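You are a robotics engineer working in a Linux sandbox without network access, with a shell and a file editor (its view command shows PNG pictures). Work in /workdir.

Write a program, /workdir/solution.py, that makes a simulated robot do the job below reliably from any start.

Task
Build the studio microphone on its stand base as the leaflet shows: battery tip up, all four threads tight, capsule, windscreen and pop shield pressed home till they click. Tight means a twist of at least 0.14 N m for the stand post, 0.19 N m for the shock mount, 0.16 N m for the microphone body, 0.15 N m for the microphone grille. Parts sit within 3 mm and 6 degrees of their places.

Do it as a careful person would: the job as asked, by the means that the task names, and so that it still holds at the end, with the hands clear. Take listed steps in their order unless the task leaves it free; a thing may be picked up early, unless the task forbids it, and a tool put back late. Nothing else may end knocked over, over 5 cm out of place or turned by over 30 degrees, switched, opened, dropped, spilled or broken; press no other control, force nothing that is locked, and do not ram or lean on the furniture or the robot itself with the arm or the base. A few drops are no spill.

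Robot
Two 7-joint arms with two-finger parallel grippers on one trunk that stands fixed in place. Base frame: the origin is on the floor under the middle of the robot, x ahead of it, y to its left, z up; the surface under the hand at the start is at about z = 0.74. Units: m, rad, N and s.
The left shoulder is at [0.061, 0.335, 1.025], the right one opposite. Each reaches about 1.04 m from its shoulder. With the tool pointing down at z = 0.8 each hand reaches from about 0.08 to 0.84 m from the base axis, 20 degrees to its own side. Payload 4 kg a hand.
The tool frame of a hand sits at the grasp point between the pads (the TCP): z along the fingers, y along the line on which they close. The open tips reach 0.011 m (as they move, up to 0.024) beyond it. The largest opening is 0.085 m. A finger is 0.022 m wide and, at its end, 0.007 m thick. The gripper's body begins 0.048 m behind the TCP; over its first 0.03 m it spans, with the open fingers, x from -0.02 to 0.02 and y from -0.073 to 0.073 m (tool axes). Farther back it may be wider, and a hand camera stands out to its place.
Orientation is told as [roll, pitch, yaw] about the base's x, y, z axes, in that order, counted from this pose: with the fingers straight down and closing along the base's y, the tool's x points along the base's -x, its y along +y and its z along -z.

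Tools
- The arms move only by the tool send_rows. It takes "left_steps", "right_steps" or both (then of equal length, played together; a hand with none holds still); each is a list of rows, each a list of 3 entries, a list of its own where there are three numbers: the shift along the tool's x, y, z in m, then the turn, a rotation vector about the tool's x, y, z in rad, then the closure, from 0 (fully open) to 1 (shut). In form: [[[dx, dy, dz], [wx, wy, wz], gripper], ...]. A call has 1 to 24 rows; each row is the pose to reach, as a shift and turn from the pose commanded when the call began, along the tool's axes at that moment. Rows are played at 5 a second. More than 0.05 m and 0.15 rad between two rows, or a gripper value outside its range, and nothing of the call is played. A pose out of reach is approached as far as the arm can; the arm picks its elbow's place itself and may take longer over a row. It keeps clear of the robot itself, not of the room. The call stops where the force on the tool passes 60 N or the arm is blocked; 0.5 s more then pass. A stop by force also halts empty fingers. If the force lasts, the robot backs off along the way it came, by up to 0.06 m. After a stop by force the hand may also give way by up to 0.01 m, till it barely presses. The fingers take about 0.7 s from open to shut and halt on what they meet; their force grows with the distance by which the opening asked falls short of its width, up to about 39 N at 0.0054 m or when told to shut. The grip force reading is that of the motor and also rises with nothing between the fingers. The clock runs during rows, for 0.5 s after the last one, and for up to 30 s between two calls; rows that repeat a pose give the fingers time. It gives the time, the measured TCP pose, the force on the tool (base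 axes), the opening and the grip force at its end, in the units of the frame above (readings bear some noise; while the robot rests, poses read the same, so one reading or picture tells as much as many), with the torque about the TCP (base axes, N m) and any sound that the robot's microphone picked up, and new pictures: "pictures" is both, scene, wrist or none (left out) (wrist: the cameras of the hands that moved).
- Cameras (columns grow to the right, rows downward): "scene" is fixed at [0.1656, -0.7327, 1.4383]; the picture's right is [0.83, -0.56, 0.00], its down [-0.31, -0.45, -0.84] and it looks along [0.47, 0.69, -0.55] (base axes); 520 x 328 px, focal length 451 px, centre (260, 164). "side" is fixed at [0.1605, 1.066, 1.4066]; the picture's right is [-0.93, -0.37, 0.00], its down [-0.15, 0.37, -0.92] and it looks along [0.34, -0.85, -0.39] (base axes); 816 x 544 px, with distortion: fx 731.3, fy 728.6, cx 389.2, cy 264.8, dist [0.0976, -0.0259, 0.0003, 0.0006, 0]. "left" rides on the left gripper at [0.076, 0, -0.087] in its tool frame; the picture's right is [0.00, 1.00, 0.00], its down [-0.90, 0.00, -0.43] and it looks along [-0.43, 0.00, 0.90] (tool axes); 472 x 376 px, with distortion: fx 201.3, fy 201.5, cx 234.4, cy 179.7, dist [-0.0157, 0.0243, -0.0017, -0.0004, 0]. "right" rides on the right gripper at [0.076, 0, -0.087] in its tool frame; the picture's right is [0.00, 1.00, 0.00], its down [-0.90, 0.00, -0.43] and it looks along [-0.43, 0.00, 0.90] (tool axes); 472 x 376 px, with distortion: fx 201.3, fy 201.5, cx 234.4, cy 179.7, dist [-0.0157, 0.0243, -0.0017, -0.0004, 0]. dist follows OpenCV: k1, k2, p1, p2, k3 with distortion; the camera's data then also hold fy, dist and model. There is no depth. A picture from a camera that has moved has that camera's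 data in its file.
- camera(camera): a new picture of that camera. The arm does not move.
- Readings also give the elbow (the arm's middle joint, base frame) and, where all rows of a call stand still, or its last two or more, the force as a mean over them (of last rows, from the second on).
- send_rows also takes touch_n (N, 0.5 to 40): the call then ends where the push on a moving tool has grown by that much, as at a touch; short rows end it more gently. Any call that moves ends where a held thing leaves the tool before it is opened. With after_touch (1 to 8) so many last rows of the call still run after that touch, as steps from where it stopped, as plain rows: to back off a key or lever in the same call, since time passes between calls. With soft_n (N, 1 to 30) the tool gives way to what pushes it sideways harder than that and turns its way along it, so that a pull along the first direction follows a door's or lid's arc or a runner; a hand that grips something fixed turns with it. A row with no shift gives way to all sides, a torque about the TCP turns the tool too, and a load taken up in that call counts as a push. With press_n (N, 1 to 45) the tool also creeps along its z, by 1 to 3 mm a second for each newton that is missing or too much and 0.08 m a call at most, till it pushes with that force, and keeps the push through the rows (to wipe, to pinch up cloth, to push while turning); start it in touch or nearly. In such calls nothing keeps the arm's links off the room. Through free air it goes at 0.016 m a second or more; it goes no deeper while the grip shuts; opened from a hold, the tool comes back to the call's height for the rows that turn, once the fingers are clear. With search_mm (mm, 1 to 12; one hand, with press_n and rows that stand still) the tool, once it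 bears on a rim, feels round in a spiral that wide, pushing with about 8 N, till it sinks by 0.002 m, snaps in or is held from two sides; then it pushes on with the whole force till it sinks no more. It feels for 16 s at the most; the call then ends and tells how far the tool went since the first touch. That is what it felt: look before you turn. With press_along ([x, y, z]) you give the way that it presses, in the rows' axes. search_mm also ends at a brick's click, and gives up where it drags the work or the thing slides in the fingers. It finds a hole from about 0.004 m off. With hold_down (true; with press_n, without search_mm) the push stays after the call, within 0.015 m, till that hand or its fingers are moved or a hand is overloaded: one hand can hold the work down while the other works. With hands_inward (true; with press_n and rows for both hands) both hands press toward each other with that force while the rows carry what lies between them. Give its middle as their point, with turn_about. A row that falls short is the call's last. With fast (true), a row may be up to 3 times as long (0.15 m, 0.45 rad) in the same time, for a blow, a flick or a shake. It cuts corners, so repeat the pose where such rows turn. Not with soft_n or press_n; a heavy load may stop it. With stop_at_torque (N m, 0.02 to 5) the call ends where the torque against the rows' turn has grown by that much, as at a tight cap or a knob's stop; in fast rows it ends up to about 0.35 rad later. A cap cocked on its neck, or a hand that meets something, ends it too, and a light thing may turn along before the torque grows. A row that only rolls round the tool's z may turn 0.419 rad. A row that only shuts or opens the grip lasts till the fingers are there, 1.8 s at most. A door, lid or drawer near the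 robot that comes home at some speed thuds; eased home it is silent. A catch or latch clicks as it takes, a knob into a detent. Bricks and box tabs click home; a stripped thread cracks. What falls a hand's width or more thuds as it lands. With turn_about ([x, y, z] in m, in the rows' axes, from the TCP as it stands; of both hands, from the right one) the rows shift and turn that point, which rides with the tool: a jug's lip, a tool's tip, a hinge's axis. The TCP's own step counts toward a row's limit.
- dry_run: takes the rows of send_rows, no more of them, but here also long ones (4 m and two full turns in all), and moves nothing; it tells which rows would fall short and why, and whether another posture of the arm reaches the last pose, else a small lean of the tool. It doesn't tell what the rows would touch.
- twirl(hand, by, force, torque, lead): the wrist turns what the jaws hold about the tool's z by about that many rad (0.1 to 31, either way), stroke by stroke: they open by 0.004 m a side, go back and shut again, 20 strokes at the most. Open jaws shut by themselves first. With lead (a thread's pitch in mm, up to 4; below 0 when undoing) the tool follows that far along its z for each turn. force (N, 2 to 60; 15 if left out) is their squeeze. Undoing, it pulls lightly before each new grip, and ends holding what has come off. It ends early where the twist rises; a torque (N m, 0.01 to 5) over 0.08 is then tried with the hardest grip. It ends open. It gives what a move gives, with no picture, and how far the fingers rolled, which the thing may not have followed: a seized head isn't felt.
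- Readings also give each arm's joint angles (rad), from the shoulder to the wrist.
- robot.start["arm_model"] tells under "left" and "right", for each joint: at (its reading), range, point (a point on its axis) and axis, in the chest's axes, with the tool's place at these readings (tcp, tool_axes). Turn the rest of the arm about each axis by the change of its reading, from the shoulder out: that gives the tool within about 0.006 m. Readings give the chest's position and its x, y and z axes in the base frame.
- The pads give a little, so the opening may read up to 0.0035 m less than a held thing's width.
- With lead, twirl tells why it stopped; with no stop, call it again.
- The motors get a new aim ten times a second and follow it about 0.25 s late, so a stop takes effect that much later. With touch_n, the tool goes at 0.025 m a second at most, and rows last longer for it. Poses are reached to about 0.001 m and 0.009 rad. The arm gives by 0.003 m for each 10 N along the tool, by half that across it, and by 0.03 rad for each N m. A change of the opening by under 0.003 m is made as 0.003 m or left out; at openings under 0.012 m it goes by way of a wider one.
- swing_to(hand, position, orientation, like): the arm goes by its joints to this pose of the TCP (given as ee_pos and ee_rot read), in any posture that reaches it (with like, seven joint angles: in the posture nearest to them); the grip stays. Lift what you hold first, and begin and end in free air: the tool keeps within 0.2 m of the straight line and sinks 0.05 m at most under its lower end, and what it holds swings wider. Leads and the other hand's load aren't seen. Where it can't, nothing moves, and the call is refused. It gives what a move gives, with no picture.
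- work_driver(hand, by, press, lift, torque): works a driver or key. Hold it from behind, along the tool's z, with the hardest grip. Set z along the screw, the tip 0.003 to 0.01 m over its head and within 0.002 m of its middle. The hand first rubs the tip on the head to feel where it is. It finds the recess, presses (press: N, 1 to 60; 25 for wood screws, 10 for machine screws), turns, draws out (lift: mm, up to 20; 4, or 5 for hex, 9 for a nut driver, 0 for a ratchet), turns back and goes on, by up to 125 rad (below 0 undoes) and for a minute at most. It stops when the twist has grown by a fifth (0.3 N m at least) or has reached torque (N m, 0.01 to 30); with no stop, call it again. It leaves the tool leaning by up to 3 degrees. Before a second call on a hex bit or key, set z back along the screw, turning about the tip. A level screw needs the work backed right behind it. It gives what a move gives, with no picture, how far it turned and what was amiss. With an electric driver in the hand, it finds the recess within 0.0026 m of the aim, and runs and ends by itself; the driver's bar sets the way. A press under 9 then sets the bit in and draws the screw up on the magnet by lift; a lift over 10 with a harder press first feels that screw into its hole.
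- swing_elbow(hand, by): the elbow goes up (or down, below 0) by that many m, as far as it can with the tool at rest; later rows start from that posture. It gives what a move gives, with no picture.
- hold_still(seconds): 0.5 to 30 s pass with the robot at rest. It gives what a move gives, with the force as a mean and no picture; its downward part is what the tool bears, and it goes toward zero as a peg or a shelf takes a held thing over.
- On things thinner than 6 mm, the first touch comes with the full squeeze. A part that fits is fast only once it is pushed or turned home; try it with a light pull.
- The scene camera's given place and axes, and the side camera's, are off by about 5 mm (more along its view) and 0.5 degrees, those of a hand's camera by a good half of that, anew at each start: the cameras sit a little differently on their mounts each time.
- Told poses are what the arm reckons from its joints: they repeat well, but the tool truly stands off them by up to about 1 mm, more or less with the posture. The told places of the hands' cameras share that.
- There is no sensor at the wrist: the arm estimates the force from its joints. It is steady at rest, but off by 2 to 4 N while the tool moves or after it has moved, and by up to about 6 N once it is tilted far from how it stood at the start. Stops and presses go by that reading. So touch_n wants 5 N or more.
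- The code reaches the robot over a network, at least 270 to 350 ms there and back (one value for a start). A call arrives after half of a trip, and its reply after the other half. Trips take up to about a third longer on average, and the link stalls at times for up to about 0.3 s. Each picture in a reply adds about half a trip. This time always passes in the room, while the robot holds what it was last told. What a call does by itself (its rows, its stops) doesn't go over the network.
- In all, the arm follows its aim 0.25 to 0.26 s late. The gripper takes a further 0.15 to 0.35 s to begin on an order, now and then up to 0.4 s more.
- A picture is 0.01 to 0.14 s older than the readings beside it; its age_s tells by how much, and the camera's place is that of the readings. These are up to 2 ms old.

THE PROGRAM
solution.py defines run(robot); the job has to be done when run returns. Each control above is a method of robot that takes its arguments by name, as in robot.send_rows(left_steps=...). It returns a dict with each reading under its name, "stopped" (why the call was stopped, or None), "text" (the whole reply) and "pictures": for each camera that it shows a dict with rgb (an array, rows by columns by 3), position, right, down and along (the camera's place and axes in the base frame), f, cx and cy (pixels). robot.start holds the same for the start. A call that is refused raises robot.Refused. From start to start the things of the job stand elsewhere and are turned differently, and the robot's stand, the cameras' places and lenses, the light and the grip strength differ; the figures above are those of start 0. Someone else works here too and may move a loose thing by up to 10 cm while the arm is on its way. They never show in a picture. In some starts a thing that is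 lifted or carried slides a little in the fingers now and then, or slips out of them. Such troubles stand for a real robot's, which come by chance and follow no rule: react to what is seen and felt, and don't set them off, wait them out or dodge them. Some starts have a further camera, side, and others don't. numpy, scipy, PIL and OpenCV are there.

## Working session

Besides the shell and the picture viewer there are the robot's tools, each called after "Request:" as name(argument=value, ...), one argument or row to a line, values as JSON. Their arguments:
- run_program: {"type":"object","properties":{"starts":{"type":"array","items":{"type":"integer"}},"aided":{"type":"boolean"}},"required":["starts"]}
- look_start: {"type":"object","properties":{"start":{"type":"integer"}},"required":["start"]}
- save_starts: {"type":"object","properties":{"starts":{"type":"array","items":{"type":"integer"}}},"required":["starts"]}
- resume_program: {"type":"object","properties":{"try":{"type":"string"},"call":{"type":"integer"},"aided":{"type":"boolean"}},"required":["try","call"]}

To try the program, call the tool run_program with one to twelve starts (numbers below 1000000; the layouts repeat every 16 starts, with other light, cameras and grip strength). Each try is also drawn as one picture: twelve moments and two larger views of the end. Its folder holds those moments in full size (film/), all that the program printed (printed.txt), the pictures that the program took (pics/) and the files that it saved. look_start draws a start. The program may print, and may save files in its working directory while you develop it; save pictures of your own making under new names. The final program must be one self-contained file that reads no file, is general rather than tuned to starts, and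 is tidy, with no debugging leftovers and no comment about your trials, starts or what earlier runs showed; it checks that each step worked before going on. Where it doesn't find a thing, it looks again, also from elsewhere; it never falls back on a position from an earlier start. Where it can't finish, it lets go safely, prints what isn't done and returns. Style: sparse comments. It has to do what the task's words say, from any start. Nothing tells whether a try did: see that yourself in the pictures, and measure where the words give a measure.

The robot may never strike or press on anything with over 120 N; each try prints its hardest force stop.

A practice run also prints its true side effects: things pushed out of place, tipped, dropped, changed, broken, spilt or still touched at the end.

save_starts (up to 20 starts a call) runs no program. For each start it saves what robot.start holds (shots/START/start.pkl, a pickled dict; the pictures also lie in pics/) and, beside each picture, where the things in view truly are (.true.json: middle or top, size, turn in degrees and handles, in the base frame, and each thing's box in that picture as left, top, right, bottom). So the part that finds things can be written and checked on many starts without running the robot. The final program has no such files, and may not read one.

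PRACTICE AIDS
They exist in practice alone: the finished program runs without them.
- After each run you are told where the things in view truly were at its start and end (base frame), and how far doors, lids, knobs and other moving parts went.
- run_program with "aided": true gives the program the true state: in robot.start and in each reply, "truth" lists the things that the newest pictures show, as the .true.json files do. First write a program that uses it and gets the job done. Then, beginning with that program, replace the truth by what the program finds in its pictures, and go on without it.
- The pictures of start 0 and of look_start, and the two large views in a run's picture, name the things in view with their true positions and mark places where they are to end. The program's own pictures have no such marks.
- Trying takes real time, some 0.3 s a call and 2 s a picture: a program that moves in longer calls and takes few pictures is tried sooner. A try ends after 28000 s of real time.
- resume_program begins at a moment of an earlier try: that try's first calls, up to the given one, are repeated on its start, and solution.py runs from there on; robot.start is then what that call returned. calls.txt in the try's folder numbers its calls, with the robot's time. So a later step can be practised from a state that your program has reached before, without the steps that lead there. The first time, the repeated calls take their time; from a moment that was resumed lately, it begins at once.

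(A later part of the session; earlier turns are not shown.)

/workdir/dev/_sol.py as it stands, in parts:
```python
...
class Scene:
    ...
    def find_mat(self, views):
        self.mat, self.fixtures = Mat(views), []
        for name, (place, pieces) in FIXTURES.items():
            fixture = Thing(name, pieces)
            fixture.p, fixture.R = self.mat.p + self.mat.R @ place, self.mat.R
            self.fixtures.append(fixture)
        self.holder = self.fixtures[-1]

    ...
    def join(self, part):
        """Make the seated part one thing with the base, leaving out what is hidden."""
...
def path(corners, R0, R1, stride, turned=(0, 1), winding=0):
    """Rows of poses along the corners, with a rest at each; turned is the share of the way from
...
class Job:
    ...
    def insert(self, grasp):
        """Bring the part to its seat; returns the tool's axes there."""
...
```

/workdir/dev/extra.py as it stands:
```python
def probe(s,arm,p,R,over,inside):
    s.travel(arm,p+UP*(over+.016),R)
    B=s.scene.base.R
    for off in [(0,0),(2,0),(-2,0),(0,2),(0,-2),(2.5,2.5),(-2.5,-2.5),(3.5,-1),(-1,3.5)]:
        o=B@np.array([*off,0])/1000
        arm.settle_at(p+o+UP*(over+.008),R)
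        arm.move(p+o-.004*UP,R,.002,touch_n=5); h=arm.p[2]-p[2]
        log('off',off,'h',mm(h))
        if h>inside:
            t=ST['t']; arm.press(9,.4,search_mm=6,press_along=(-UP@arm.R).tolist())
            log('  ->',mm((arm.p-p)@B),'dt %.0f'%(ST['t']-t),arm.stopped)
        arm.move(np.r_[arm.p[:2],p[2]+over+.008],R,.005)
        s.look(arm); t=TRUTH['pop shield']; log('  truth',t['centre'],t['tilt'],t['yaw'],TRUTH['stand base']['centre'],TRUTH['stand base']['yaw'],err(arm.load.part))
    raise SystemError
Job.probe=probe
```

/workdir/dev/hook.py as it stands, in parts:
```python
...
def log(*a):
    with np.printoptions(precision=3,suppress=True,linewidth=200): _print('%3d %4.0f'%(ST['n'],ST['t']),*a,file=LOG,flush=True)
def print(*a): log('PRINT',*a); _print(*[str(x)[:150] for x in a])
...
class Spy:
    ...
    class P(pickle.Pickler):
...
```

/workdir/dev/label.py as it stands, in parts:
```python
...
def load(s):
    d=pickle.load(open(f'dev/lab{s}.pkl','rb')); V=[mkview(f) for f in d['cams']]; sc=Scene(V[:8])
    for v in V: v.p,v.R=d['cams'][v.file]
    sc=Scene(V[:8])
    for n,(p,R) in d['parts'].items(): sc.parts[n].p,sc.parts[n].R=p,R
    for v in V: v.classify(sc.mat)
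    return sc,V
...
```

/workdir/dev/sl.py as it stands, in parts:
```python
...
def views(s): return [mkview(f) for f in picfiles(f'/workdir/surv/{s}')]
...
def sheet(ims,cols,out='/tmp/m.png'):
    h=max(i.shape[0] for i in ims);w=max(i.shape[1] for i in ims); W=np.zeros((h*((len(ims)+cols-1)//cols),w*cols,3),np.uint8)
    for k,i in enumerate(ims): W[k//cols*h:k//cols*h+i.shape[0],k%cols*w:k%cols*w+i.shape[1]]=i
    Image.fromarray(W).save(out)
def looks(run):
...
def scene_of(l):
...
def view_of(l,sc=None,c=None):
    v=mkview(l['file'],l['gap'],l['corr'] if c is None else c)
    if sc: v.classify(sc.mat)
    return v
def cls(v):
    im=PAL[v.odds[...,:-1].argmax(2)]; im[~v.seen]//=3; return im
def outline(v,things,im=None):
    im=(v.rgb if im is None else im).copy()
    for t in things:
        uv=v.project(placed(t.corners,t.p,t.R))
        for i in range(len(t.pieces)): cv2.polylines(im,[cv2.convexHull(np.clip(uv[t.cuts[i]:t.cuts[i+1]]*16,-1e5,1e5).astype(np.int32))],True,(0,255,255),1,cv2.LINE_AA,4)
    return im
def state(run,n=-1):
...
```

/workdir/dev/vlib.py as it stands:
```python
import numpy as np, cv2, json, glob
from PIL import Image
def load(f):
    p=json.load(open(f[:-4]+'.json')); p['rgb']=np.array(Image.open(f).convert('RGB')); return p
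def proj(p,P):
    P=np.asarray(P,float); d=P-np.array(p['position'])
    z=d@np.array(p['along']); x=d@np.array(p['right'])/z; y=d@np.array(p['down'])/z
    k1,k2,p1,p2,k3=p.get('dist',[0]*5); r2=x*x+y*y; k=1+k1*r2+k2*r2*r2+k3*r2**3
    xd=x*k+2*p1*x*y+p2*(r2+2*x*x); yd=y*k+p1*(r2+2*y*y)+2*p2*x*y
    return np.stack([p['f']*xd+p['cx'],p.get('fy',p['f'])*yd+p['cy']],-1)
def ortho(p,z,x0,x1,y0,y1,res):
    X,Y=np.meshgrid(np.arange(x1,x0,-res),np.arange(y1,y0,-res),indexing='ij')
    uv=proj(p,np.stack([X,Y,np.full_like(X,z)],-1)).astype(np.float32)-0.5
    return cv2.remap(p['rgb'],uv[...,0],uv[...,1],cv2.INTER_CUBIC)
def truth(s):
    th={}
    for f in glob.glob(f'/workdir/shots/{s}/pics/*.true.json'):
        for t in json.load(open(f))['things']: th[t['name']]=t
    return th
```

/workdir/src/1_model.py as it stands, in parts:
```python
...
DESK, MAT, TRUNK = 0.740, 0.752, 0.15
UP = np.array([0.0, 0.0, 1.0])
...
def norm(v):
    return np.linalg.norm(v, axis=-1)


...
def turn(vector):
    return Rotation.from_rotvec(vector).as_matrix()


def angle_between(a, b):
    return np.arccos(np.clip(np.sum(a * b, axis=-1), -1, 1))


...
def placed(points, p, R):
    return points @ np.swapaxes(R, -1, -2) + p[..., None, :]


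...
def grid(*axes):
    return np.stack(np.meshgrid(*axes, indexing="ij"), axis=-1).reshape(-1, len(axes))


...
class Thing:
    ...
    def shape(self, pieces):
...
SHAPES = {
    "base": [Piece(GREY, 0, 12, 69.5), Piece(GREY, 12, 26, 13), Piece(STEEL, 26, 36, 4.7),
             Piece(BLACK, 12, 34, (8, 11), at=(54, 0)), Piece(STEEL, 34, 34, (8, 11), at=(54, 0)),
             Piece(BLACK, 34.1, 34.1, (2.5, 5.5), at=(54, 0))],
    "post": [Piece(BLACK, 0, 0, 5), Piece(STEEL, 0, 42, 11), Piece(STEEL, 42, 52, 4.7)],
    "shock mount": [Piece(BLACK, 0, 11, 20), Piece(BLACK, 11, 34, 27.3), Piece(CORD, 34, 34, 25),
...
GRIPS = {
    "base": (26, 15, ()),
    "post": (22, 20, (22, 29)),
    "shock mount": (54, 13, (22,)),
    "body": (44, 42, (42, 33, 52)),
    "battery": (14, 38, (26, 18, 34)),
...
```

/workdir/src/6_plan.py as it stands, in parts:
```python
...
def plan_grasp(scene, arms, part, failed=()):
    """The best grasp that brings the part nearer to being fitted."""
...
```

```bash
cd /workdir; grep -v '^  File\|^    ~\|^    [a-z]' runs/024_start7/log.txt | cut -c1-230 | head -70
```

```text
500    0 == step pop shield
505 1635 tower at (441.9 -129.7 758.0) tilt 0 err (0.9 0.3 0.0) dtilt 0 dyaw -1.5
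508 1648 review 1 pop shield at (697.7 116.7 861.0) tilt 1 err (5.7 -2.3 -0.0) dtilt -3 q 1.4 
510 1651 review 2 pop shield at (693.9 119.4 860.9) tilt 3 err (1.9 0.4 -0.1) dtilt -1 q 1.5 
511 1654 pick pop shield r F a45 lean 48 m12 cost 1.3
522 1683 hold q 0.4 (0.1 1.4 2.0) [-0. -0. -0.] | model  (-2.1 1.7 -1.5) dtilt 0 | base q 1.7 (-1.5 3.0 0.0)
527 1693     touch at +20.6 F [ 0.1 -1.   1.7]
527 1693 off (0, 0) h (16.6)
528 1701     send_rows ['the right tool went since the first touch: [0.0, 0.0043, -0.0166]', 'stopped in row 2 (right hand): it sank and bears again, or is held from two sides; the commanded pose is now the measured one']
528 1701     press 9 (472.5 -181.4 809.9) [-0.1 -1.   1.3]
528 1701   -> (-4.2 1.5 -0.3) dt 9 stopped in row 2 (right hand): it sank and bears again, or is held from two sides; the commanded pose is now the measured one
530 1704   truth [0.469, -0.175, 0.892] 0 29.0 [0.441, -0.129, 0.758] 30.0 at (467.5 -172.5 890.7) tilt 0 err (-1.5 2.5 -1.3) dtilt 0
534 1711     touch at +20.4 F [0.  0.6 0.6]
534 1711 off (2, 0) h (16.4)
535 1719     send_rows ['the right tool went since the first touch: [-0.0007, 0.0052, -0.0164]', 'stopped in row 2 (right hand): it sank and bears again, or is held from two sides; the commanded pose is now the measured one']
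535 1719     press 9 (473.4 -182.2 810.2) [-1.6  0.   3.5]
535 1719   -> (-3.1 1.9 -0.0) dt 9 stopped in row 2 (right hand): it sank and bears again, or is held from two sides; the commanded pose is now the measured one
537 1722   truth [0.469, -0.176, 0.892] 0 29.0 [0.441, -0.129, 0.758] 30.0 at (468.3 -174.1 890.5) tilt 0 err (-0.7 1.9 -1.5) dtilt 0
541 1729     touch at +20.3 F [ 0.6 -0.1  0.4]
541 1729 off (-2, 0) h (16.3)
542 1735     send_rows ['the right tool went since the first touch: [0.0006, 0.0022, -0.0165]', 'stopped in row 2 (right hand): it sank and bears again, or is held from two sides; the commanded pose is now the measured one']
542 1735     press 9 (472.9 -182.0 810.2) [0.3 0.1 1.9]
542 1735   -> (-3.5 1.6 -0.0) dt 6 stopped in row 2 (right hand): it sank and bears again, or is held from two sides; the commanded pose is now the measured one
544 1737   truth [0.469, -0.175, 0.892] 0 29.0 [0.441, -0.129, 0.758] 30.0 at (468.1 -173.2 890.8) tilt 0 err (-0.9 1.8 -1.2) dtilt 0
548 1744     touch at +20.4 F [ 0.4 -0.5  0.6]
548 1744 off (0, 2) h (16.4)
549 1752     send_rows ['the right tool went since the first touch: [-0.0013, 0.0025, -0.0162]', 'stopped in row 2 (right hand): it sank and bears again, or is held from two sides; the commanded pose is now the measured one']
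549 1752     press 9 (473.6 -182.0 810.3) [-0.9  0.6  3.1]
549 1752   -> (-3.2 2.2 0.1) dt 8 stopped in row 2 (right hand): it sank and bears again, or is held from two sides; the commanded pose is now the measured one
551 1755   truth [0.47, -0.177, 0.892] 1 29.0 [0.442, -0.13, 0.758] 30.0 at (468.5 -174.1 890.7) tilt 0 err (-1.5 2.9 -1.3) dtilt -1
555 1762     touch at +20.4 F [ 0.2 -1.   1.2]
555 1762 off (0, -2) h (16.4)
556 1769     send_rows ['the right tool went since the first touch: [0.0021, 0.004, -0.0161]', 'stopped in row 2 (right hand): it sank and bears again, or is held from two sides; the commanded pose is now the measured one']
556 1769     press 9 (473.2 -182.9 810.5) [-0.4 -0.6  4.2]
556 1769   -> (-2.6 1.4 0.3) dt 7 stopped in row 2 (right hand): it sank and bears again, or is held from two sides; the commanded pose is now the measured one
558 1771   truth [0.469, -0.178, 0.891] 1 29.0 [0.442, -0.13, 0.758] 30.0 at (467.7 -174.8 889.9) tilt 0 err (-1.3 3.2 -1.1) dtilt -1
562 1778     touch at +20.4 F [-0.3 -1.2  1.9]
562 1778 off (2.5, 2.5) h (16.4)
563 1787     send_rows ['the right tool went since the first touch: [-0.0025, 0.0041, -0.0161]', 'stopped in row 2 (right hand): it sank and bears again, or is held from two sides; the commanded pose is now the measured one']
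563 1787     press 9 (473.7 -182.2 810.5) [0.2 0.5 3.6]
563 1787   -> (-2.9 2.2 0.3) dt 8 stopped in row 2 (right hand): it sank and bears again, or is held from two sides; the commanded pose is now the measured one
565 1789   truth [0.47, -0.177, 0.892] 1 29.0 [0.442, -0.13, 0.758] 30.0 at (468.6 -174.0 890.6) tilt 0 err (-1.4 3.0 -1.4) dtilt -1
569 1796     touch at +20.1 F [ 0.2 -0.2  0.5]
569 1796 off (-2.5, -2.5) h (16.1)
570 1803     send_rows ['the right tool went since the first touch: [0.0031, 0.0023, -0.0162]', 'stopped in row 2 (right hand): it sank and bears again, or is held from two sides; the commanded pose is now the measured one']
570 1803     press 9 (473.0 -182.5 810.5) [ 0.  -1.9  2.4]
570 1803   -> (-3.0 1.4 0.3) dt 7 stopped in row 2 (right hand): it sank and bears again, or is held from two sides; the commanded pose is now the measured one
572 1806   truth [0.469, -0.177, 0.892] 1 29.0 [0.442, -0.13, 0.758] 30.0 at (467.4 -174.3 890.4) tilt 0 err (-1.6 2.7 -1.6) dtilt -1
576 1813     touch at +20.5 F [0.4 0.1 0.3]
576 1813 off (3.5, -1) h (16.5)
577 1820     send_rows ['the right tool went since the first touch: [0.0035, -0.0047, -0.0181]', 'stopped in row 2 (right hand): it sank and bears again, or is held from two sides; the commanded pose is now the measured one']
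577 1820     press 9 (478.0 -194.2 808.3) [ 0.4 -0.4 -0.1]
577 1820   -> (9.7 0.2 -1.9) dt 7 stopped in row 2 (right hand): it sank and bears again, or is held from two sides; the commanded pose is now the measured one
579 1822   truth [0.474, -0.189, 0.893] 1 29.0 [0.442, -0.129, 0.758] 30.0 at (472.7 -185.8 891.3) tilt 1 err (-1.3 3.2 -1.7) dtilt -0
583 1830     touch at +20.4 F [-0.8  0.  -0.4]
583 1830 off (-1, 3.5) h (16.4)
584 1838     send_rows ['the right tool went since the first touch: [-0.0036, 0.0009, -0.0166]', 'stopped in row 2 (right hand): it sank and bears again, or is held from two sides; the commanded pose is now the measured one']
584 1838     press 9 (472.2 -181.9 809.9) [ 0.  -1.1  1.2]
584 1838   -> (-3.9 1.0 -0.3) dt 8 stopped in row 2 (right hand): it sank and bears again, or is held from two sides; the commanded pose is now the measured one
586 1840   truth [0.468, -0.176, 0.892] 1 29.0 [0.442, -0.129, 0.758] 30.0 at (466.9 -173.0 890.9) tilt 0 err (-1.1 3.0 -1.1) dtilt -1
586 1840 Traceback (most recent call last):
    _run(robot)
                         ~~~^^^^^^^^^^
           ~~~~~~~~~~~^^^^^^^
SystemError

586 1840 end real 130 cpu 6
```

```bash
cd /workdir; export OMP_NUM_THREADS=1 OPENBLAS_NUM_THREADS=1
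cat > /tmp/a.py <<'E'
import sys; sys.path.insert(0,'/workdir/dev')
from sl import *
L=looks('024_start7'); ims=[]
for n in (508,510,522,530):
    l=L[n]; sc=scene_of(l); v=view_of(l,sc); ims+= [outline(v,[sc.parts['pop shield'],sc.base]) if n!=530 else v.rgb]
    if n==522: c=cls(v)
sheet([cv2.resize(i,None,fx=1.4,fy=1.4) for i in ims[:3]+[c]],2)
E
python3 /tmp/a.py
```

```text
(no output)
```

View /tmp/m.png

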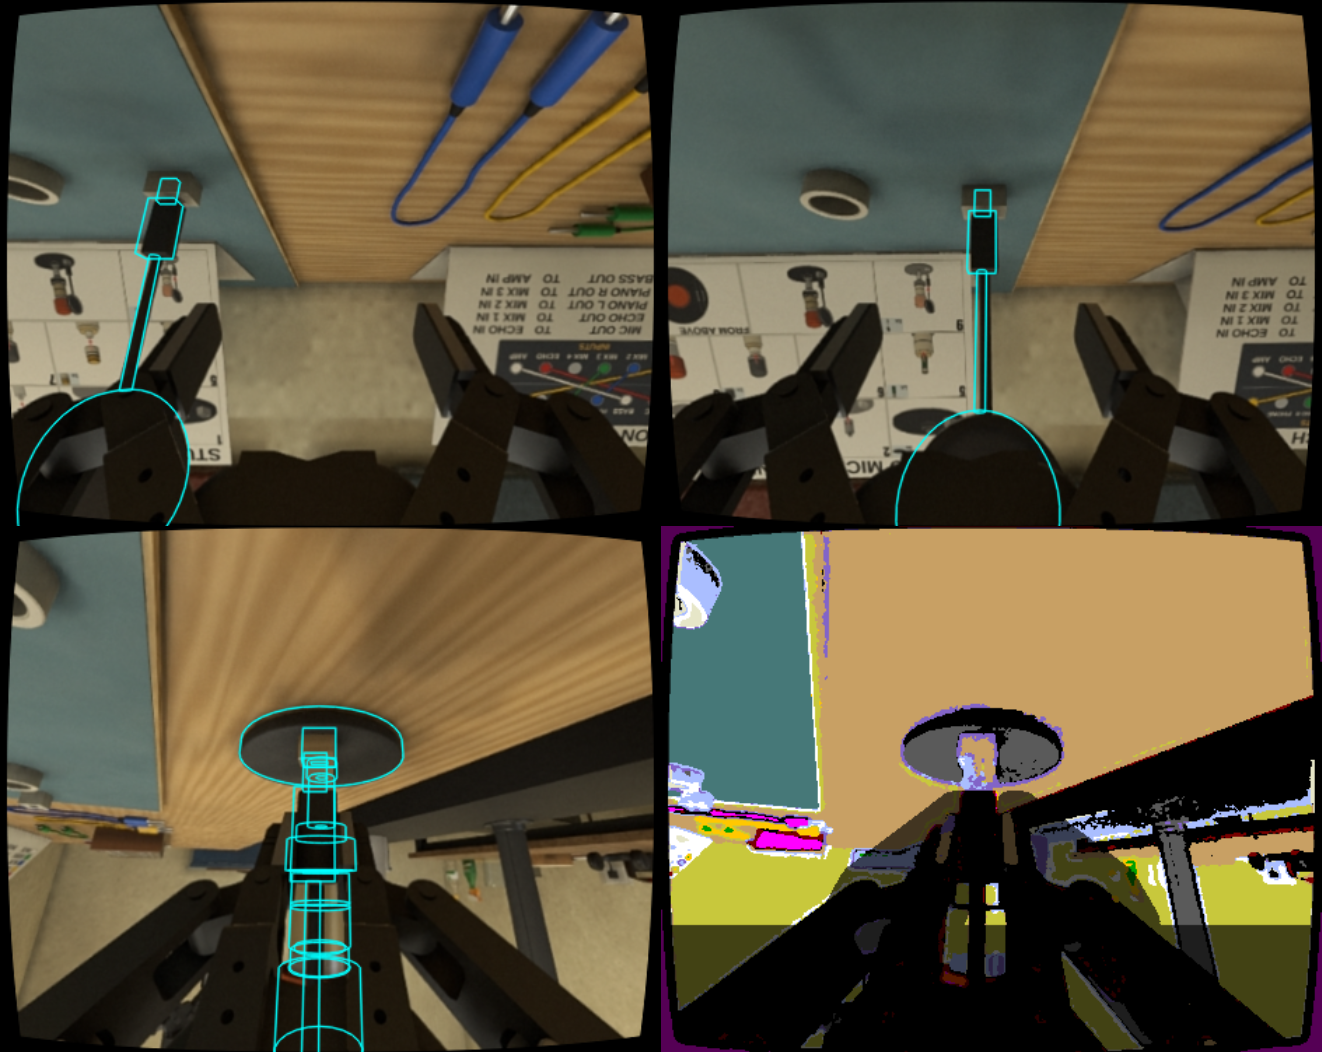

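```bash
cd /workdir; export OMP_NUM_THREADS=1 OPENBLAS_NUM_THREADS=1; rm dev/extra.py; cat > dev/jumps.py <<'E'
import sys,glob,pickle,re,numpy as np
FULL={'base':'stand base','post':'stand post','shock mount':'shock mount','body':'microphone body','battery':'microphone battery','capsule':'microphone capsule','grille':'microphone grille','windscreen':'foam windscreen','pop shield':'pop shield'}
for d in sorted(sum([glob.glob(f'/workdir/runs/{a}*') for a in sys.argv[1:]],[])):
    picks=[(int(l.split()[0]),FULL[[n for n in FULL if ' pick '+n in l][0]]) for l in open(d+'/log.txt') if ' pick ' in l]
    f=open(d+'/looks.pkl','rb'); last={}; out=[]
    while True:
        try: l=pickle.load(f)
        except EOFError: break
        for n,t in (l['truth'] or {}).items():
            c=np.array(t['centre'])
            if n in last and np.linalg.norm(c-last[n][1])>.006 and not l['load']==n:
                pk=[k for k,m in picks if m==n]
                if not any(last[n][0]-30<=k<=l['n'] for k in pk): out.append('%s %d-%d %s'%(n,last[n][0],l['n'],((c-last[n][1])*1000).round()))
            last[n]=(l['n'],c)
    print(d.split('/')[-1],out)
E
python3 dev/jumps.py 021 022 023
cat > /tmp/a.py <<'E'
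import sys; sys.path.insert(0,'/workdir/dev')
from sl import *
import copy
sc0,arms=state('023_start7',500)
sh=sc0.parts['pop shield']; sh.grip=GRIPS['pop shield']; sh.shape(SHAPES['pop shield'])
def job(s):
    cv2.setNumThreads(1)
    sc=copy.deepcopy(sc0); sc.find_mat(views(s)); sh=sc.parts['pop shield']; sh.p,sh.R=sc.holder.p,sc.holder.R
    spots=placed(grid([-0.125],np.arange(-0.24,0.2,0.02),[0]),sc.mat.p,sc.mat.R); b=spots[np.abs(spots[:,1]+.04).argmin()]; b[2]=DESK; o=[]
    for h in (-20,-35,-50,-65,-80,-95):
        sc.base.p,sc.base.R=b,turn(UP*np.radians(h))
        try: g=plan_grasp(sc,arms,sh); o.append('%s%2.0f%s%4.1f'%(g.arm.hand[0],np.degrees(angle_between(-g.R[:,2],UP)),'v' if g.R[2,0]<0 else '^',g.total))
        except Trouble: o.append('  --    ')
    return '%2d base %.2f holder %.2f %.2f '%(s,b[0],*sc.holder.p[:2])+' | '.join(o)
import multiprocessing as mp
with mp.Pool(2) as P:
    for l in P.imap(job,range(16)): print(l,flush=True)
E
python3 /tmp/a.py
```

```text
021_start0 ['blue plug 3-9 [ 0. 40.  0.]', 'blue plug 9-85 [  0. -40.   0.]', 'blue plug 126-132 [ 0. 40.  0.]', 'blue plug 132-163 [  0. -40.   0.]', 'blue plug 163-169 [ 0. 40.  0.]', 'blue plug 169-197 [  0. -40.   0.]', 'blue plug 197-203 [ 0. 40.  0.]', 'blue plug 203-235 [  0. -40.   0.]', 'blue plug 235-241 [ 0. 40.  0.]', 'blue plug 241-292 [  0. -40.   0.]', 'blue plug 312-318 [ 0. 40.  0.]', 'blue plug 403-449 [  0. -40.   0.]', 'blue plug 667-669 [ 0. 40.  0.]', 'blue plug 669-671 [  0. -40.   0.]']
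022_start1 ['blue plug 24-58 [  0. -40.   0.]', 'green plug 60-63 [-40.   0.   0.]', 'green plug 63-65 [40.  0.  0.]', 'yellow plug 24-69 [ 0. 40.  0.]', 'green plug 65-69 [-40.   0.   0.]', 'green plug 71-73 [40.  0.  0.]', 'green plug 76-100 [-40.   0.   0.]', 'green plug 102-115 [40.  0.  0.]', 'blue plug 134-140 [ 0. 40.  0.]', 'yellow plug 69-140 [  0. -40.   0.]', 'blue plug 142-159 [  0. -40.   0.]', 'green plug 140-159 [-40.   0.   0.]', 'green plug 161-175 [40.  0.  0.]', 'blue plug 194-198 [ 0. 40.  0.]', 'green plug 194-198 [-40.   0.   0.]', 'blue plug 221-236 [  0. -40.   0.]', 'green plug 238-251 [40.  0.  0.]', 'green plug 251-267 [-40.   0.   0.]', 'green plug 267-270 [40.  0.  0.]', 'blue plug 270-272 [ 0. 40.  0.]', 'blue plug 274-285 [  0. -40.   0.]', 'green plug 285-298 [-40.   0.   0.]', 'green plug 298-301 [40.  0.  0.]', 'green plug 301-305 [-40.   0.   0.]', 'blue plug 309-325 [ 0. 40.  0.]', 'blue plug 325-327 [  0. -40.   0.]', 'blue plug 327-345 [ 0. 40.  0.]', 'blue plug 345-348 [  0. -40.   0.]', 'green plug 348-361 [40.  0.  0.]', 'green plug 361-378 [-40.   0.   0.]', 'green plug 378-381 [40.  0.  0.]', 'blue plug 381-384 [ 0. 40.  0.]', 'green plug 381-386 [-40.   0.   0.]', 'blue plug 402-405 [  0. -40.   0.]', 'green plug 405-418 [40.  0.  0.]', 'green plug 418-434 [-40.   0.   0.]', 'green plug 434-437 [40.  0.  0.]', 'blue plug 437-440 [ 0. 40.  0.]', 'green plug 437-460 [-40.   0.   0.]', 'blue plug 462-475 [  0. -40.   0.]', 'green plug 460-475 [40.  0.  0.]']
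022_start2 ['yellow plug 10-13 [  0. -40.   0.]', 'blue plug 13-15 [  0. -40.   0.]', 'blue plug 17-19 [ 0. 40.  0.]', 'blue plug 19-23 [  0. -40.   0.]', 'blue plug 79-82 [ 0. 40.  0.]', 'yellow plug 82-84 [ 0. 40.  0.]', 'yellow plug 84-101 [  0. -40.   0.]', 'blue plug 121-123 [  0. -40.   0.]', 'blue plug 152-154 [ 0. 40.  0.]', 'blue plug 157-175 [  0. -40.   0.]', 'blue plug 208-211 [ 0. 40.  0.]', 'yellow plug 208-211 [ 0. 40.  0.]', 'yellow plug 211-213 [  0. -40.   0.]', 'blue plug 230-232 [  0. -40.   0.]', 'blue plug 415-430 [ 0. 40.  0.]', 'blue plug 430-463 [  0. -40.   0.]', 'yellow plug 491-494 [ 0. 40.  0.]', 'blue plug 491-512 [ 0. 40.  0.]', 'yellow plug 518-521 [  0. -40.   0.]', 'blue plug 521-523 [  0. -40.   0.]', 'blue plug 525-527 [ 0. 40.  0.]', 'blue plug 527-529 [  0. -40.   0.]', 'blue plug 532-568 [ 0. 40.  0.]', 'yellow plug 532-574 [ 0. 40.  0.]', 'yellow plug 574-577 [  0. -40.   0.]', 'blue plug 577-579 [  0. -40.   0.]', 'blue plug 581-583 [ 0. 40.  0.]', 'yellow plug 583-630 [ 0. 40.  0.]', 'yellow plug 630-633 [  0. -40.   0.]', 'blue plug 633-636 [  0. -40.   0.]', 'blue plug 638-640 [ 0. 40.  0.]', 'yellow plug 640-659 [ 0. 40.  0.]', 'yellow plug 659-662 [  0. -40.   0.]', 'blue plug 662-665 [  0. -40.   0.]', 'blue plug 667-669 [ 0. 40.  0.]', 'yellow plug 669-687 [ 0. 40.  0.]', 'yellow plug 687-690 [  0. -40.   0.]', 'blue plug 690-693 [  0. -40.   0.]', 'blue plug 695-697 [ 0. 40.  0.]']
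022_start3 ['blue plug 4-6 [  0. -40.   0.]', 'blue plug 8-10 [ 0. 40.  0.]', 'yellow plug 10-13 [  0. -40.   0.]', 'yellow plug 13-25 [ 0. 40.  0.]', 'blue plug 25-27 [  0. -40.   0.]', 'blue plug 29-31 [ 0. 40.  0.]', 'yellow plug 31-34 [  0. -40.   0.]', 'yellow plug 34-46 [ 0. 40.  0.]', 'blue plug 46-48 [  0. -40.   0.]', 'blue plug 50-52 [ 0. 40.  0.]', 'yellow plug 52-55 [  0. -40.   0.]']
023_start2 ['yellow plug 10-13 [  0. -40.   0.]', 'blue plug 13-15 [  0. -40.   0.]', 'blue plug 17-19 [ 0. 40.  0.]', 'blue plug 22-25 [  0. -40.   0.]', 'blue plug 25-42 [ 0. 40.  0.]', 'yellow plug 25-48 [ 0. 40.  0.]', 'yellow plug 48-51 [  0. -40.   0.]', 'blue plug 51-53 [  0. -40.   0.]', 'blue plug 55-57 [ 0. 40.  0.]', 'blue plug 60-62 [  0. -40.   0.]', 'blue plug 97-99 [ 0. 40.  0.]', 'blue plug 99-102 [  0. -40.   0.]', 'blue plug 116-119 [ 0. 40.  0.]', 'yellow plug 119-121 [ 0. 40.  0.]', 'yellow plug 121-138 [  0. -40.   0.]', 'blue plug 153-155 [  0. -40.   0.]', 'blue plug 155-174 [ 0. 40.  0.]', 'yellow plug 155-180 [ 0. 40.  0.]', 'yellow plug 180-184 [  0. -40.   0.]', 'blue plug 184-187 [  0. -40.   0.]', 'blue plug 189-191 [ 0. 40.  0.]', 'blue plug 191-193 [  0. -40.   0.]', 'blue plug 197-201 [ 0. 40.  0.]', 'blue plug 201-203 [  0. -40.   0.]', 'blue plug 203-220 [ 0. 40.  0.]', 'blue plug 220-224 [  0. -40.   0.]', 'blue plug 224-237 [ 0. 40.  0.]', 'blue plug 237-254 [  0. -40.   0.]', 'blue plug 257-259 [ 0. 40.  0.]', 'yellow plug 259-261 [ 0. 40.  0.]', 'yellow plug 281-284 [  0. -40.   0.]', 'blue plug 284-287 [  0. -40.   0.]', 'blue plug 289-291 [ 0. 40.  0.]', 'yellow plug 295-297 [ 0. 40.  0.]', 'yellow plug 297-310 [  0. -40.   0.]', 'blue plug 325-342 [  0. -40.   0.]', 'blue plug 345-349 [ 0. 40.  0.]', 'yellow plug 345-349 [ 0. 40.  0.]', 'yellow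 plug 349-351 [  0. -40.   0.]', 'blue plug 351-368 [  0. -40.   0.]', 'blue plug 368-371 [ 0. 40.  0.]', 'blue plug 371-384 [  0. -40.   0.]', 'blue plug 404-409 [ 0. 40.  0.]', 'blue plug 424-427 [  0. -40.   0.]', 'yellow plug 459-463 [ 0. 40.  0.]', 'blue plug 459-480 [ 0. 40.  0.]', 'yellow plug 463-480 [  0. -40.   0.]', 'blue plug 480-484 [  0. -40.   0.]', 'yellow plug 518-521 [ 0. 40.  0.]', 'yellow plug 521-523 [  0. -40.   0.]', 'blue plug 518-523 [ 0. 40.  0.]', 'blue plug 546-549 [  0. -40.   0.]', 'blue plug 583-604 [ 0. 40.  0.]', 'blue plug 604-606 [  0. -40.   0.]', 'blue plug 642-687 [ 0. 40.  0.]', 'yellow plug 620-693 [ 0. 40.  0.]', 'yellow plug 693-696 [  0. -40.   0.]', 'blue plug 696-698 [  0. -40.   0.]', 'blue plug 700-702 [ 0. 40.  0.]']
023_start3 ['blue plug 4-6 [  0. -40.   0.]', 'blue plug 8-10 [ 0. 40.  0.]', 'yellow plug 10-13 [  0. -40.   0.]', 'blue plug 10-15 [  0. -40.   0.]', 'yellow plug 19-23 [ 0. 40.  0.]', 'yellow plug 23-25 [  0. -40.   0.]', 'green plug 25-61 [40.  0.  0.]', 'blue plug 61-63 [ 0. 40.  0.]', 'yellow plug 61-63 [ 0. 40.  0.]', 'yellow plug 63-66 [  0. -40.   0.]', 'green plug 61-66 [-40.   0.   0.]', 'blue plug 63-66 [  0. -40.   0.]', 'green plug 66-68 [40.  0.  0.]', 'blue plug 72-74 [ 0. 40.  0.]', 'yellow plug 72-74 [ 0. 40.  0.]', 'green plug 72-74 [-40.   0.   0.]', 'yellow plug 74-76 [  0. -40.   0.]', 'yellow plug 80-84 [ 0. 40.  0.]', 'yellow plug 84-87 [  0. -40.   0.]', 'yellow plug 87-105 [ 0. 40.  0.]', 'yellow plug 105-107 [  0. -40.   0.]', 'blue plug 105-120 [  0. -40.   0.]', 'blue plug 120-139 [ 0. 40.  0.]', 'yellow plug 142-144 [ 0. 40.  0.]', 'yellow plug 161-163 [  0. -40.   0.]', 'blue plug 146-177 [  0. -40.   0.]', 'blue plug 177-196 [ 0. 40.  0.]', 'yellow plug 199-202 [ 0. 40.  0.]', 'yellow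 plug 221-224 [  0. -40.   0.]', 'blue plug 204-238 [  0. -40.   0.]', 'green plug 238-257 [40.  0.  0.]', 'yellow plug 260-262 [ 0. 40.  0.]', 'green plug 260-262 [-40.   0.   0.]', 'yellow plug 262-264 [  0. -40.   0.]', 'green plug 264-277 [40.  0.  0.]', 'green plug 296-316 [-40.   0.   0.]', 'green plug 318-331 [40.  0.  0.]', 'blue plug 316-349 [ 0. 40.  0.]', 'yellow plug 352-356 [ 0. 40.  0.]', 'yellow plug 375-378 [  0. -40.   0.]', 'green plug 352-378 [-40.   0.   0.]', 'green plug 378-391 [40.  0.  0.]', 'yellow plug 419-423 [ 0. 40.  0.]', 'yellow plug 425-438 [  0. -40.   0.]', 'blue plug 438-462 [  0. -40.   0.]']
023_start4 ['blue plug 3-9 [ 0. 40.  0.]', 'blue plug 12-14 [  0. -40.   0.]', 'blue plug 76-81 [ 0. 40.  0.]', 'blue plug 81-85 [  0. -40.   0.]', 'blue plug 89-94 [ 0. 40.  0.]', 'blue plug 94-98 [  0. -40.   0.]', 'blue plug 102-107 [ 0. 40.  0.]', 'blue plug 107-111 [  0. -40.   0.]', 'blue plug 115-120 [ 0. 40.  0.]']
023_start5 ['blue plug 9-12 [ 0. 40.  0.]', 'blue plug 12-14 [  0. -40.   0.]', 'blue plug 18-22 [ 0. 40.  0.]', 'blue plug 22-25 [  0. -40.   0.]', 'blue plug 81-83 [ 0. 40.  0.]', 'blue plug 86-103 [  0. -40.   0.]', 'blue plug 103-105 [ 0. 40.  0.]', 'blue plug 105-119 [  0. -40.   0.]', 'blue plug 136-139 [ 0. 40.  0.]', 'blue plug 156-160 [  0. -40.   0.]', 'blue plug 179-185 [ 0. 40.  0.]', 'blue plug 188-191 [  0. -40.   0.]', 'blue plug 195-197 [ 0. 40.  0.]', 'blue plug 197-199 [  0. -40.   0.]', 'blue plug 347-351 [ 0. 40.  0.]', 'blue plug 353-372 [  0. -40.   0.]', 'yellow plug 438-441 [  0. -40.   0.]', 'yellow plug 441-443 [ 0. 40.  0.]', 'blue plug 515-534 [ 0. 40.  0.]', 'blue plug 534-536 [  0. -40.   0.]', 'blue plug 585-589 [ 0. 40.  0.]', 'blue plug 589-602 [  0. -40.   0.]']
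023_start6 ['blue plug 25-62 [  0. -40.   0.]', 'blue plug 62-64 [ 0. 40.  0.]', 'blue plug 67-69 [  0. -40.   0.]', 'blue plug 72-74 [ 0. 40.  0.]', 'yellow plug 82-84 [ 0. 40.  0.]', 'yellow plug 84-100 [  0. -40.   0.]', 'blue plug 137-151 [  0. -40.   0.]', 'blue plug 154-160 [ 0. 40.  0.]', 'blue plug 191-221 [  0. -40.   0.]']
023_start7 ['yellow plug 10-13 [  0. -40.   0.]', 'blue plug 10-16 [  0. -40.   0.]', 'blue plug 128-164 [ 0. 40.  0.]', 'yellow plug 158-166 [ 0. 40.  0.]', 'blue plug 166-181 [  0. -40.   0.]', 'yellow plug 166-213 [  0. -40.   0.]', 'blue plug 275-292 [ 0. 40.  0.]', 'yellow plug 251-292 [ 0. 40.  0.]', 'blue plug 292-329 [  0. -40.   0.]', 'yellow plug 292-382 [  0. -40.   0.]', 'blue plug 371-509 [ 0. 40.  0.]', 'blue plug 509-511 [  0. -40.   0.]', 'green plug 509-511 [-40.   0.   0.]', 'yellow plug 509-523 [ 0. 40.  0.]', 'stand base 523-541 [-14.  24.   0.]', 'microphone battery 523-541 [-16.  23.   0.]', 'stand post 523-541 [-14.  24.   0.]', 'shock mount 523-541 [-14.  24.   0.]', 'microphone body 523-541 [-14.  24.   0.]', 'microphone capsule 523-541 [-14.  24.   0.]', 'microphone grille 523-541 [-14.  24.   0.]', 'foam windscreen 523-541 [-14.  24.   0.]', 'blue plug 511-541 [ 0. 40.  0.]', 'yellow plug 547-550 [  0. -40.   0.]', 'blue plug 547-552 [  0. -40.   0.]']
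023_start8 ['yellow plug 10-13 [  0. -40.   0.]', 'blue plug 24-46 [  0. -40.   0.]', 'blue plug 46-57 [ 0. 40.  0.]', 'blue plug 59-62 [  0. -40.   0.]', 'blue plug 62-64 [ 0. 40.  0.]', 'yellow plug 76-78 [ 0. 40.  0.]', 'yellow plug 78-102 [  0. -40.   0.]', 'yellow plug 154-158 [ 0. 40.  0.]', 'yellow plug 160-175 [  0. -40.   0.]', 'blue plug 246-261 [  0. -40.   0.]', 'yellow plug 264-267 [ 0. 40.  0.]', 'yellow plug 267-283 [  0. -40.   0.]', 'blue plug 264-283 [ 0. 40.  0.]', 'blue plug 283-299 [  0. -40.   0.]', 'yellow plug 302-323 [ 0. 40.  0.]', 'yellow plug 323-337 [  0. -40.   0.]', 'blue plug 302-337 [ 0. 40.  0.]', 'blue plug 337-355 [  0. -40.   0.]', 'blue plug 358-380 [ 0. 40.  0.]', 'blue plug 396-411 [  0. -40.   0.]', 'yellow plug 414-418 [ 0. 40.  0.]', 'yellow plug 418-420 [  0. -40.   0.]', 'blue plug 430-452 [ 0. 40.  0.]', 'blue plug 452-454 [  0. -40.   0.]']
023_start9 ['blue plug 4-6 [  0. -40.   0.]', 'blue plug 8-10 [ 0. 40.  0.]', 'yellow plug 10-13 [  0. -40.   0.]', 'blue plug 10-16 [  0. -40.   0.]', 'yellow plug 20-22 [ 0. 40.  0.]', 'yellow plug 22-24 [  0. -40.   0.]', 'blue plug 41-43 [ 0. 40.  0.]', 'blue plug 47-49 [  0. -40.   0.]', 'green plug 24-58 [40.  0.  0.]', 'blue plug 58-60 [ 0. 40.  0.]', 'blue plug 60-65 [  0. -40.   0.]', 'blue plug 69-71 [ 0. 40.  0.]', 'yellow plug 69-71 [ 0. 40.  0.]', 'green plug 69-71 [-40.   0.   0.]', 'yellow plug 71-73 [  0. -40.   0.]', 'blue plug 76-79 [  0. -40.   0.]', 'blue plug 79-83 [ 0. 40.  0.]', 'yellow plug 81-83 [ 0. 40.  0.]', 'yellow plug 85-87 [  0. -40.   0.]', 'blue plug 83-87 [  0. -40.   0.]', 'blue plug 87-106 [ 0. 40.  0.]', 'yellow plug 90-106 [ 0. 40.  0.]', 'yellow plug 106-119 [  0. -40.   0.]', 'yellow plug 121-124 [ 0. 40.  0.]', 'yellow plug 131-134 [  0. -40.   0.]',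 'blue plug 131-137 [  0. -40.   0.]', 'blue plug 160-177 [ 0. 40.  0.]', 'yellow plug 182-184 [ 0. 40.  0.]', 'yellow plug 184-199 [  0. -40.   0.]', 'blue plug 184-215 [  0. -40.   0.]', 'yellow plug 235-238 [ 0. 40.  0.]', 'blue plug 240-255 [ 0. 40.  0.]', 'yellow plug 261-264 [  0. -40.   0.]', 'blue plug 261-266 [  0. -40.   0.]', 'blue plug 273-275 [ 0. 40.  0.]', 'blue plug 275-310 [  0. -40.   0.]', 'green plug 310-320 [40.  0.  0.]', 'green plug 338-345 [-40.   0.   0.]', 'green plug 385-399 [40.  0.  0.]', 'yellow plug 418-420 [ 0. 40.  0.]', 'yellow plug 420-422 [  0. -40.   0.]', 'green plug 418-442 [-40.   0.   0.]', 'green plug 442-456 [40.  0.  0.]', 'blue plug 418-471 [ 0. 40.  0.]', 'yellow plug 474-500 [ 0. 40.  0.]', 'green plug 474-500 [-40.   0.   0.]', 'yellow plug 500-502 [  0. -40.   0.]', 'green plug 502-516 [40.  0.  0.]', 'yellow plug 537-541 [ 0. 40.  0.]', 'green plug 537-541 [-40.   0.   0.]', 'yellow plug 557-559 [  0. -40.   0.]', 'green plug 559-573 [40.  0.  0.]']
 0 base 0.44 holder 0.69 0.27 l 0^ 4.9 | r55v 1.7 | r55v 1.7 | r55v 1.7 | r55v 1.7 | r55v 1.7
 1 base 0.32 holder 0.58 0.18 r45v 1.7 | r45v 1.7 | r45v 1.7 | r45v 1.7 | r45v 1.7 | l 0^ 4.7
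 2 base 0.43 holder 0.68 0.22 l 0^ 4.8 | r45v 1.6 | r45v 1.6 | r45v 1.6 | r45v 1.6 | r45v 1.6
 3 base 0.35 holder 0.60 0.08 r45v 2.0 | r45v 2.0 | r45v 2.0 | r45v 2.0 | r45v 2.0 | l 0^ 4.7
 4 base 0.37 holder 0.64 0.30 l 0^ 4.7 | r62^ 2.4 | r62^ 2.4 | r62^ 2.4 | r62v 2.5 | r62v 2.5
 5 base 0.33 holder 0.57 0.25 r45v 1.7 | r45v 1.7 | r45v 1.7 | r45v 1.7 | r45v 1.7 | l 0^ 4.7
 6 base 0.33 holder 0.57 0.13 r45v 2.0 | r45v 2.0 | r45v 2.0 | r45v 2.0 | r45v 2.0 | l 0^ 4.7
 7 base 0.45 holder 0.70 0.11   --     | r45v 1.6 | r45v 1.6 | r45v 1.6 | r45v 1.6 | r45v 1.6
 8 base 0.38 holder 0.62 0.11 r45v 2.0 | r45v 2.0 | r45v 2.0 | r45v 2.0 | r45v 2.0 | r45v 2.2
 9 base 0.34 holder 0.59 0.09 r45v 2.1 | r45v 2.1 | r45v 2.1 | r45v 2.1 | r45v 2.1 | l 0^ 4.7
10 base 0.33 holder 0.57 0.21 r45v 1.7 | r45v 1.7 | r45v 1.7 | r45v 1.7 | r45v 1.7 | l 0^ 4.7
11 base 0.39 holder 0.64 0.12 r45v 1.7 | r45v 1.7 | r45v 1.7 | r45v 1.7 | r45v 1.7 | r45v 1.7
12 base 0.43 holder 0.68 0.28 l 0^ 4.8 | r55v 1.7 | r55v 1.7 | r55v 1.7 | r55v 1.7 | r55v 1.7
13 base 0.38 holder 0.64 0.13 r45v 1.6 | r45v 1.6 | r45v 1.6 | r45v 1.6 | r45v 1.6 | r45v 1.7
14 base 0.42 holder 0.65 0.16 r45v 1.7 | r45v 1.7 | r45v 1.7 | r45v 1.7 | r45v 1.7 | r45v 1.7
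15 base 0.44 holder 0.68 0.30 l 0^ 4.8 | r55v 2.2 | r62^ 2.1 | r62^ 2.1 | r62^ 2.1 | r62v 2.2
```

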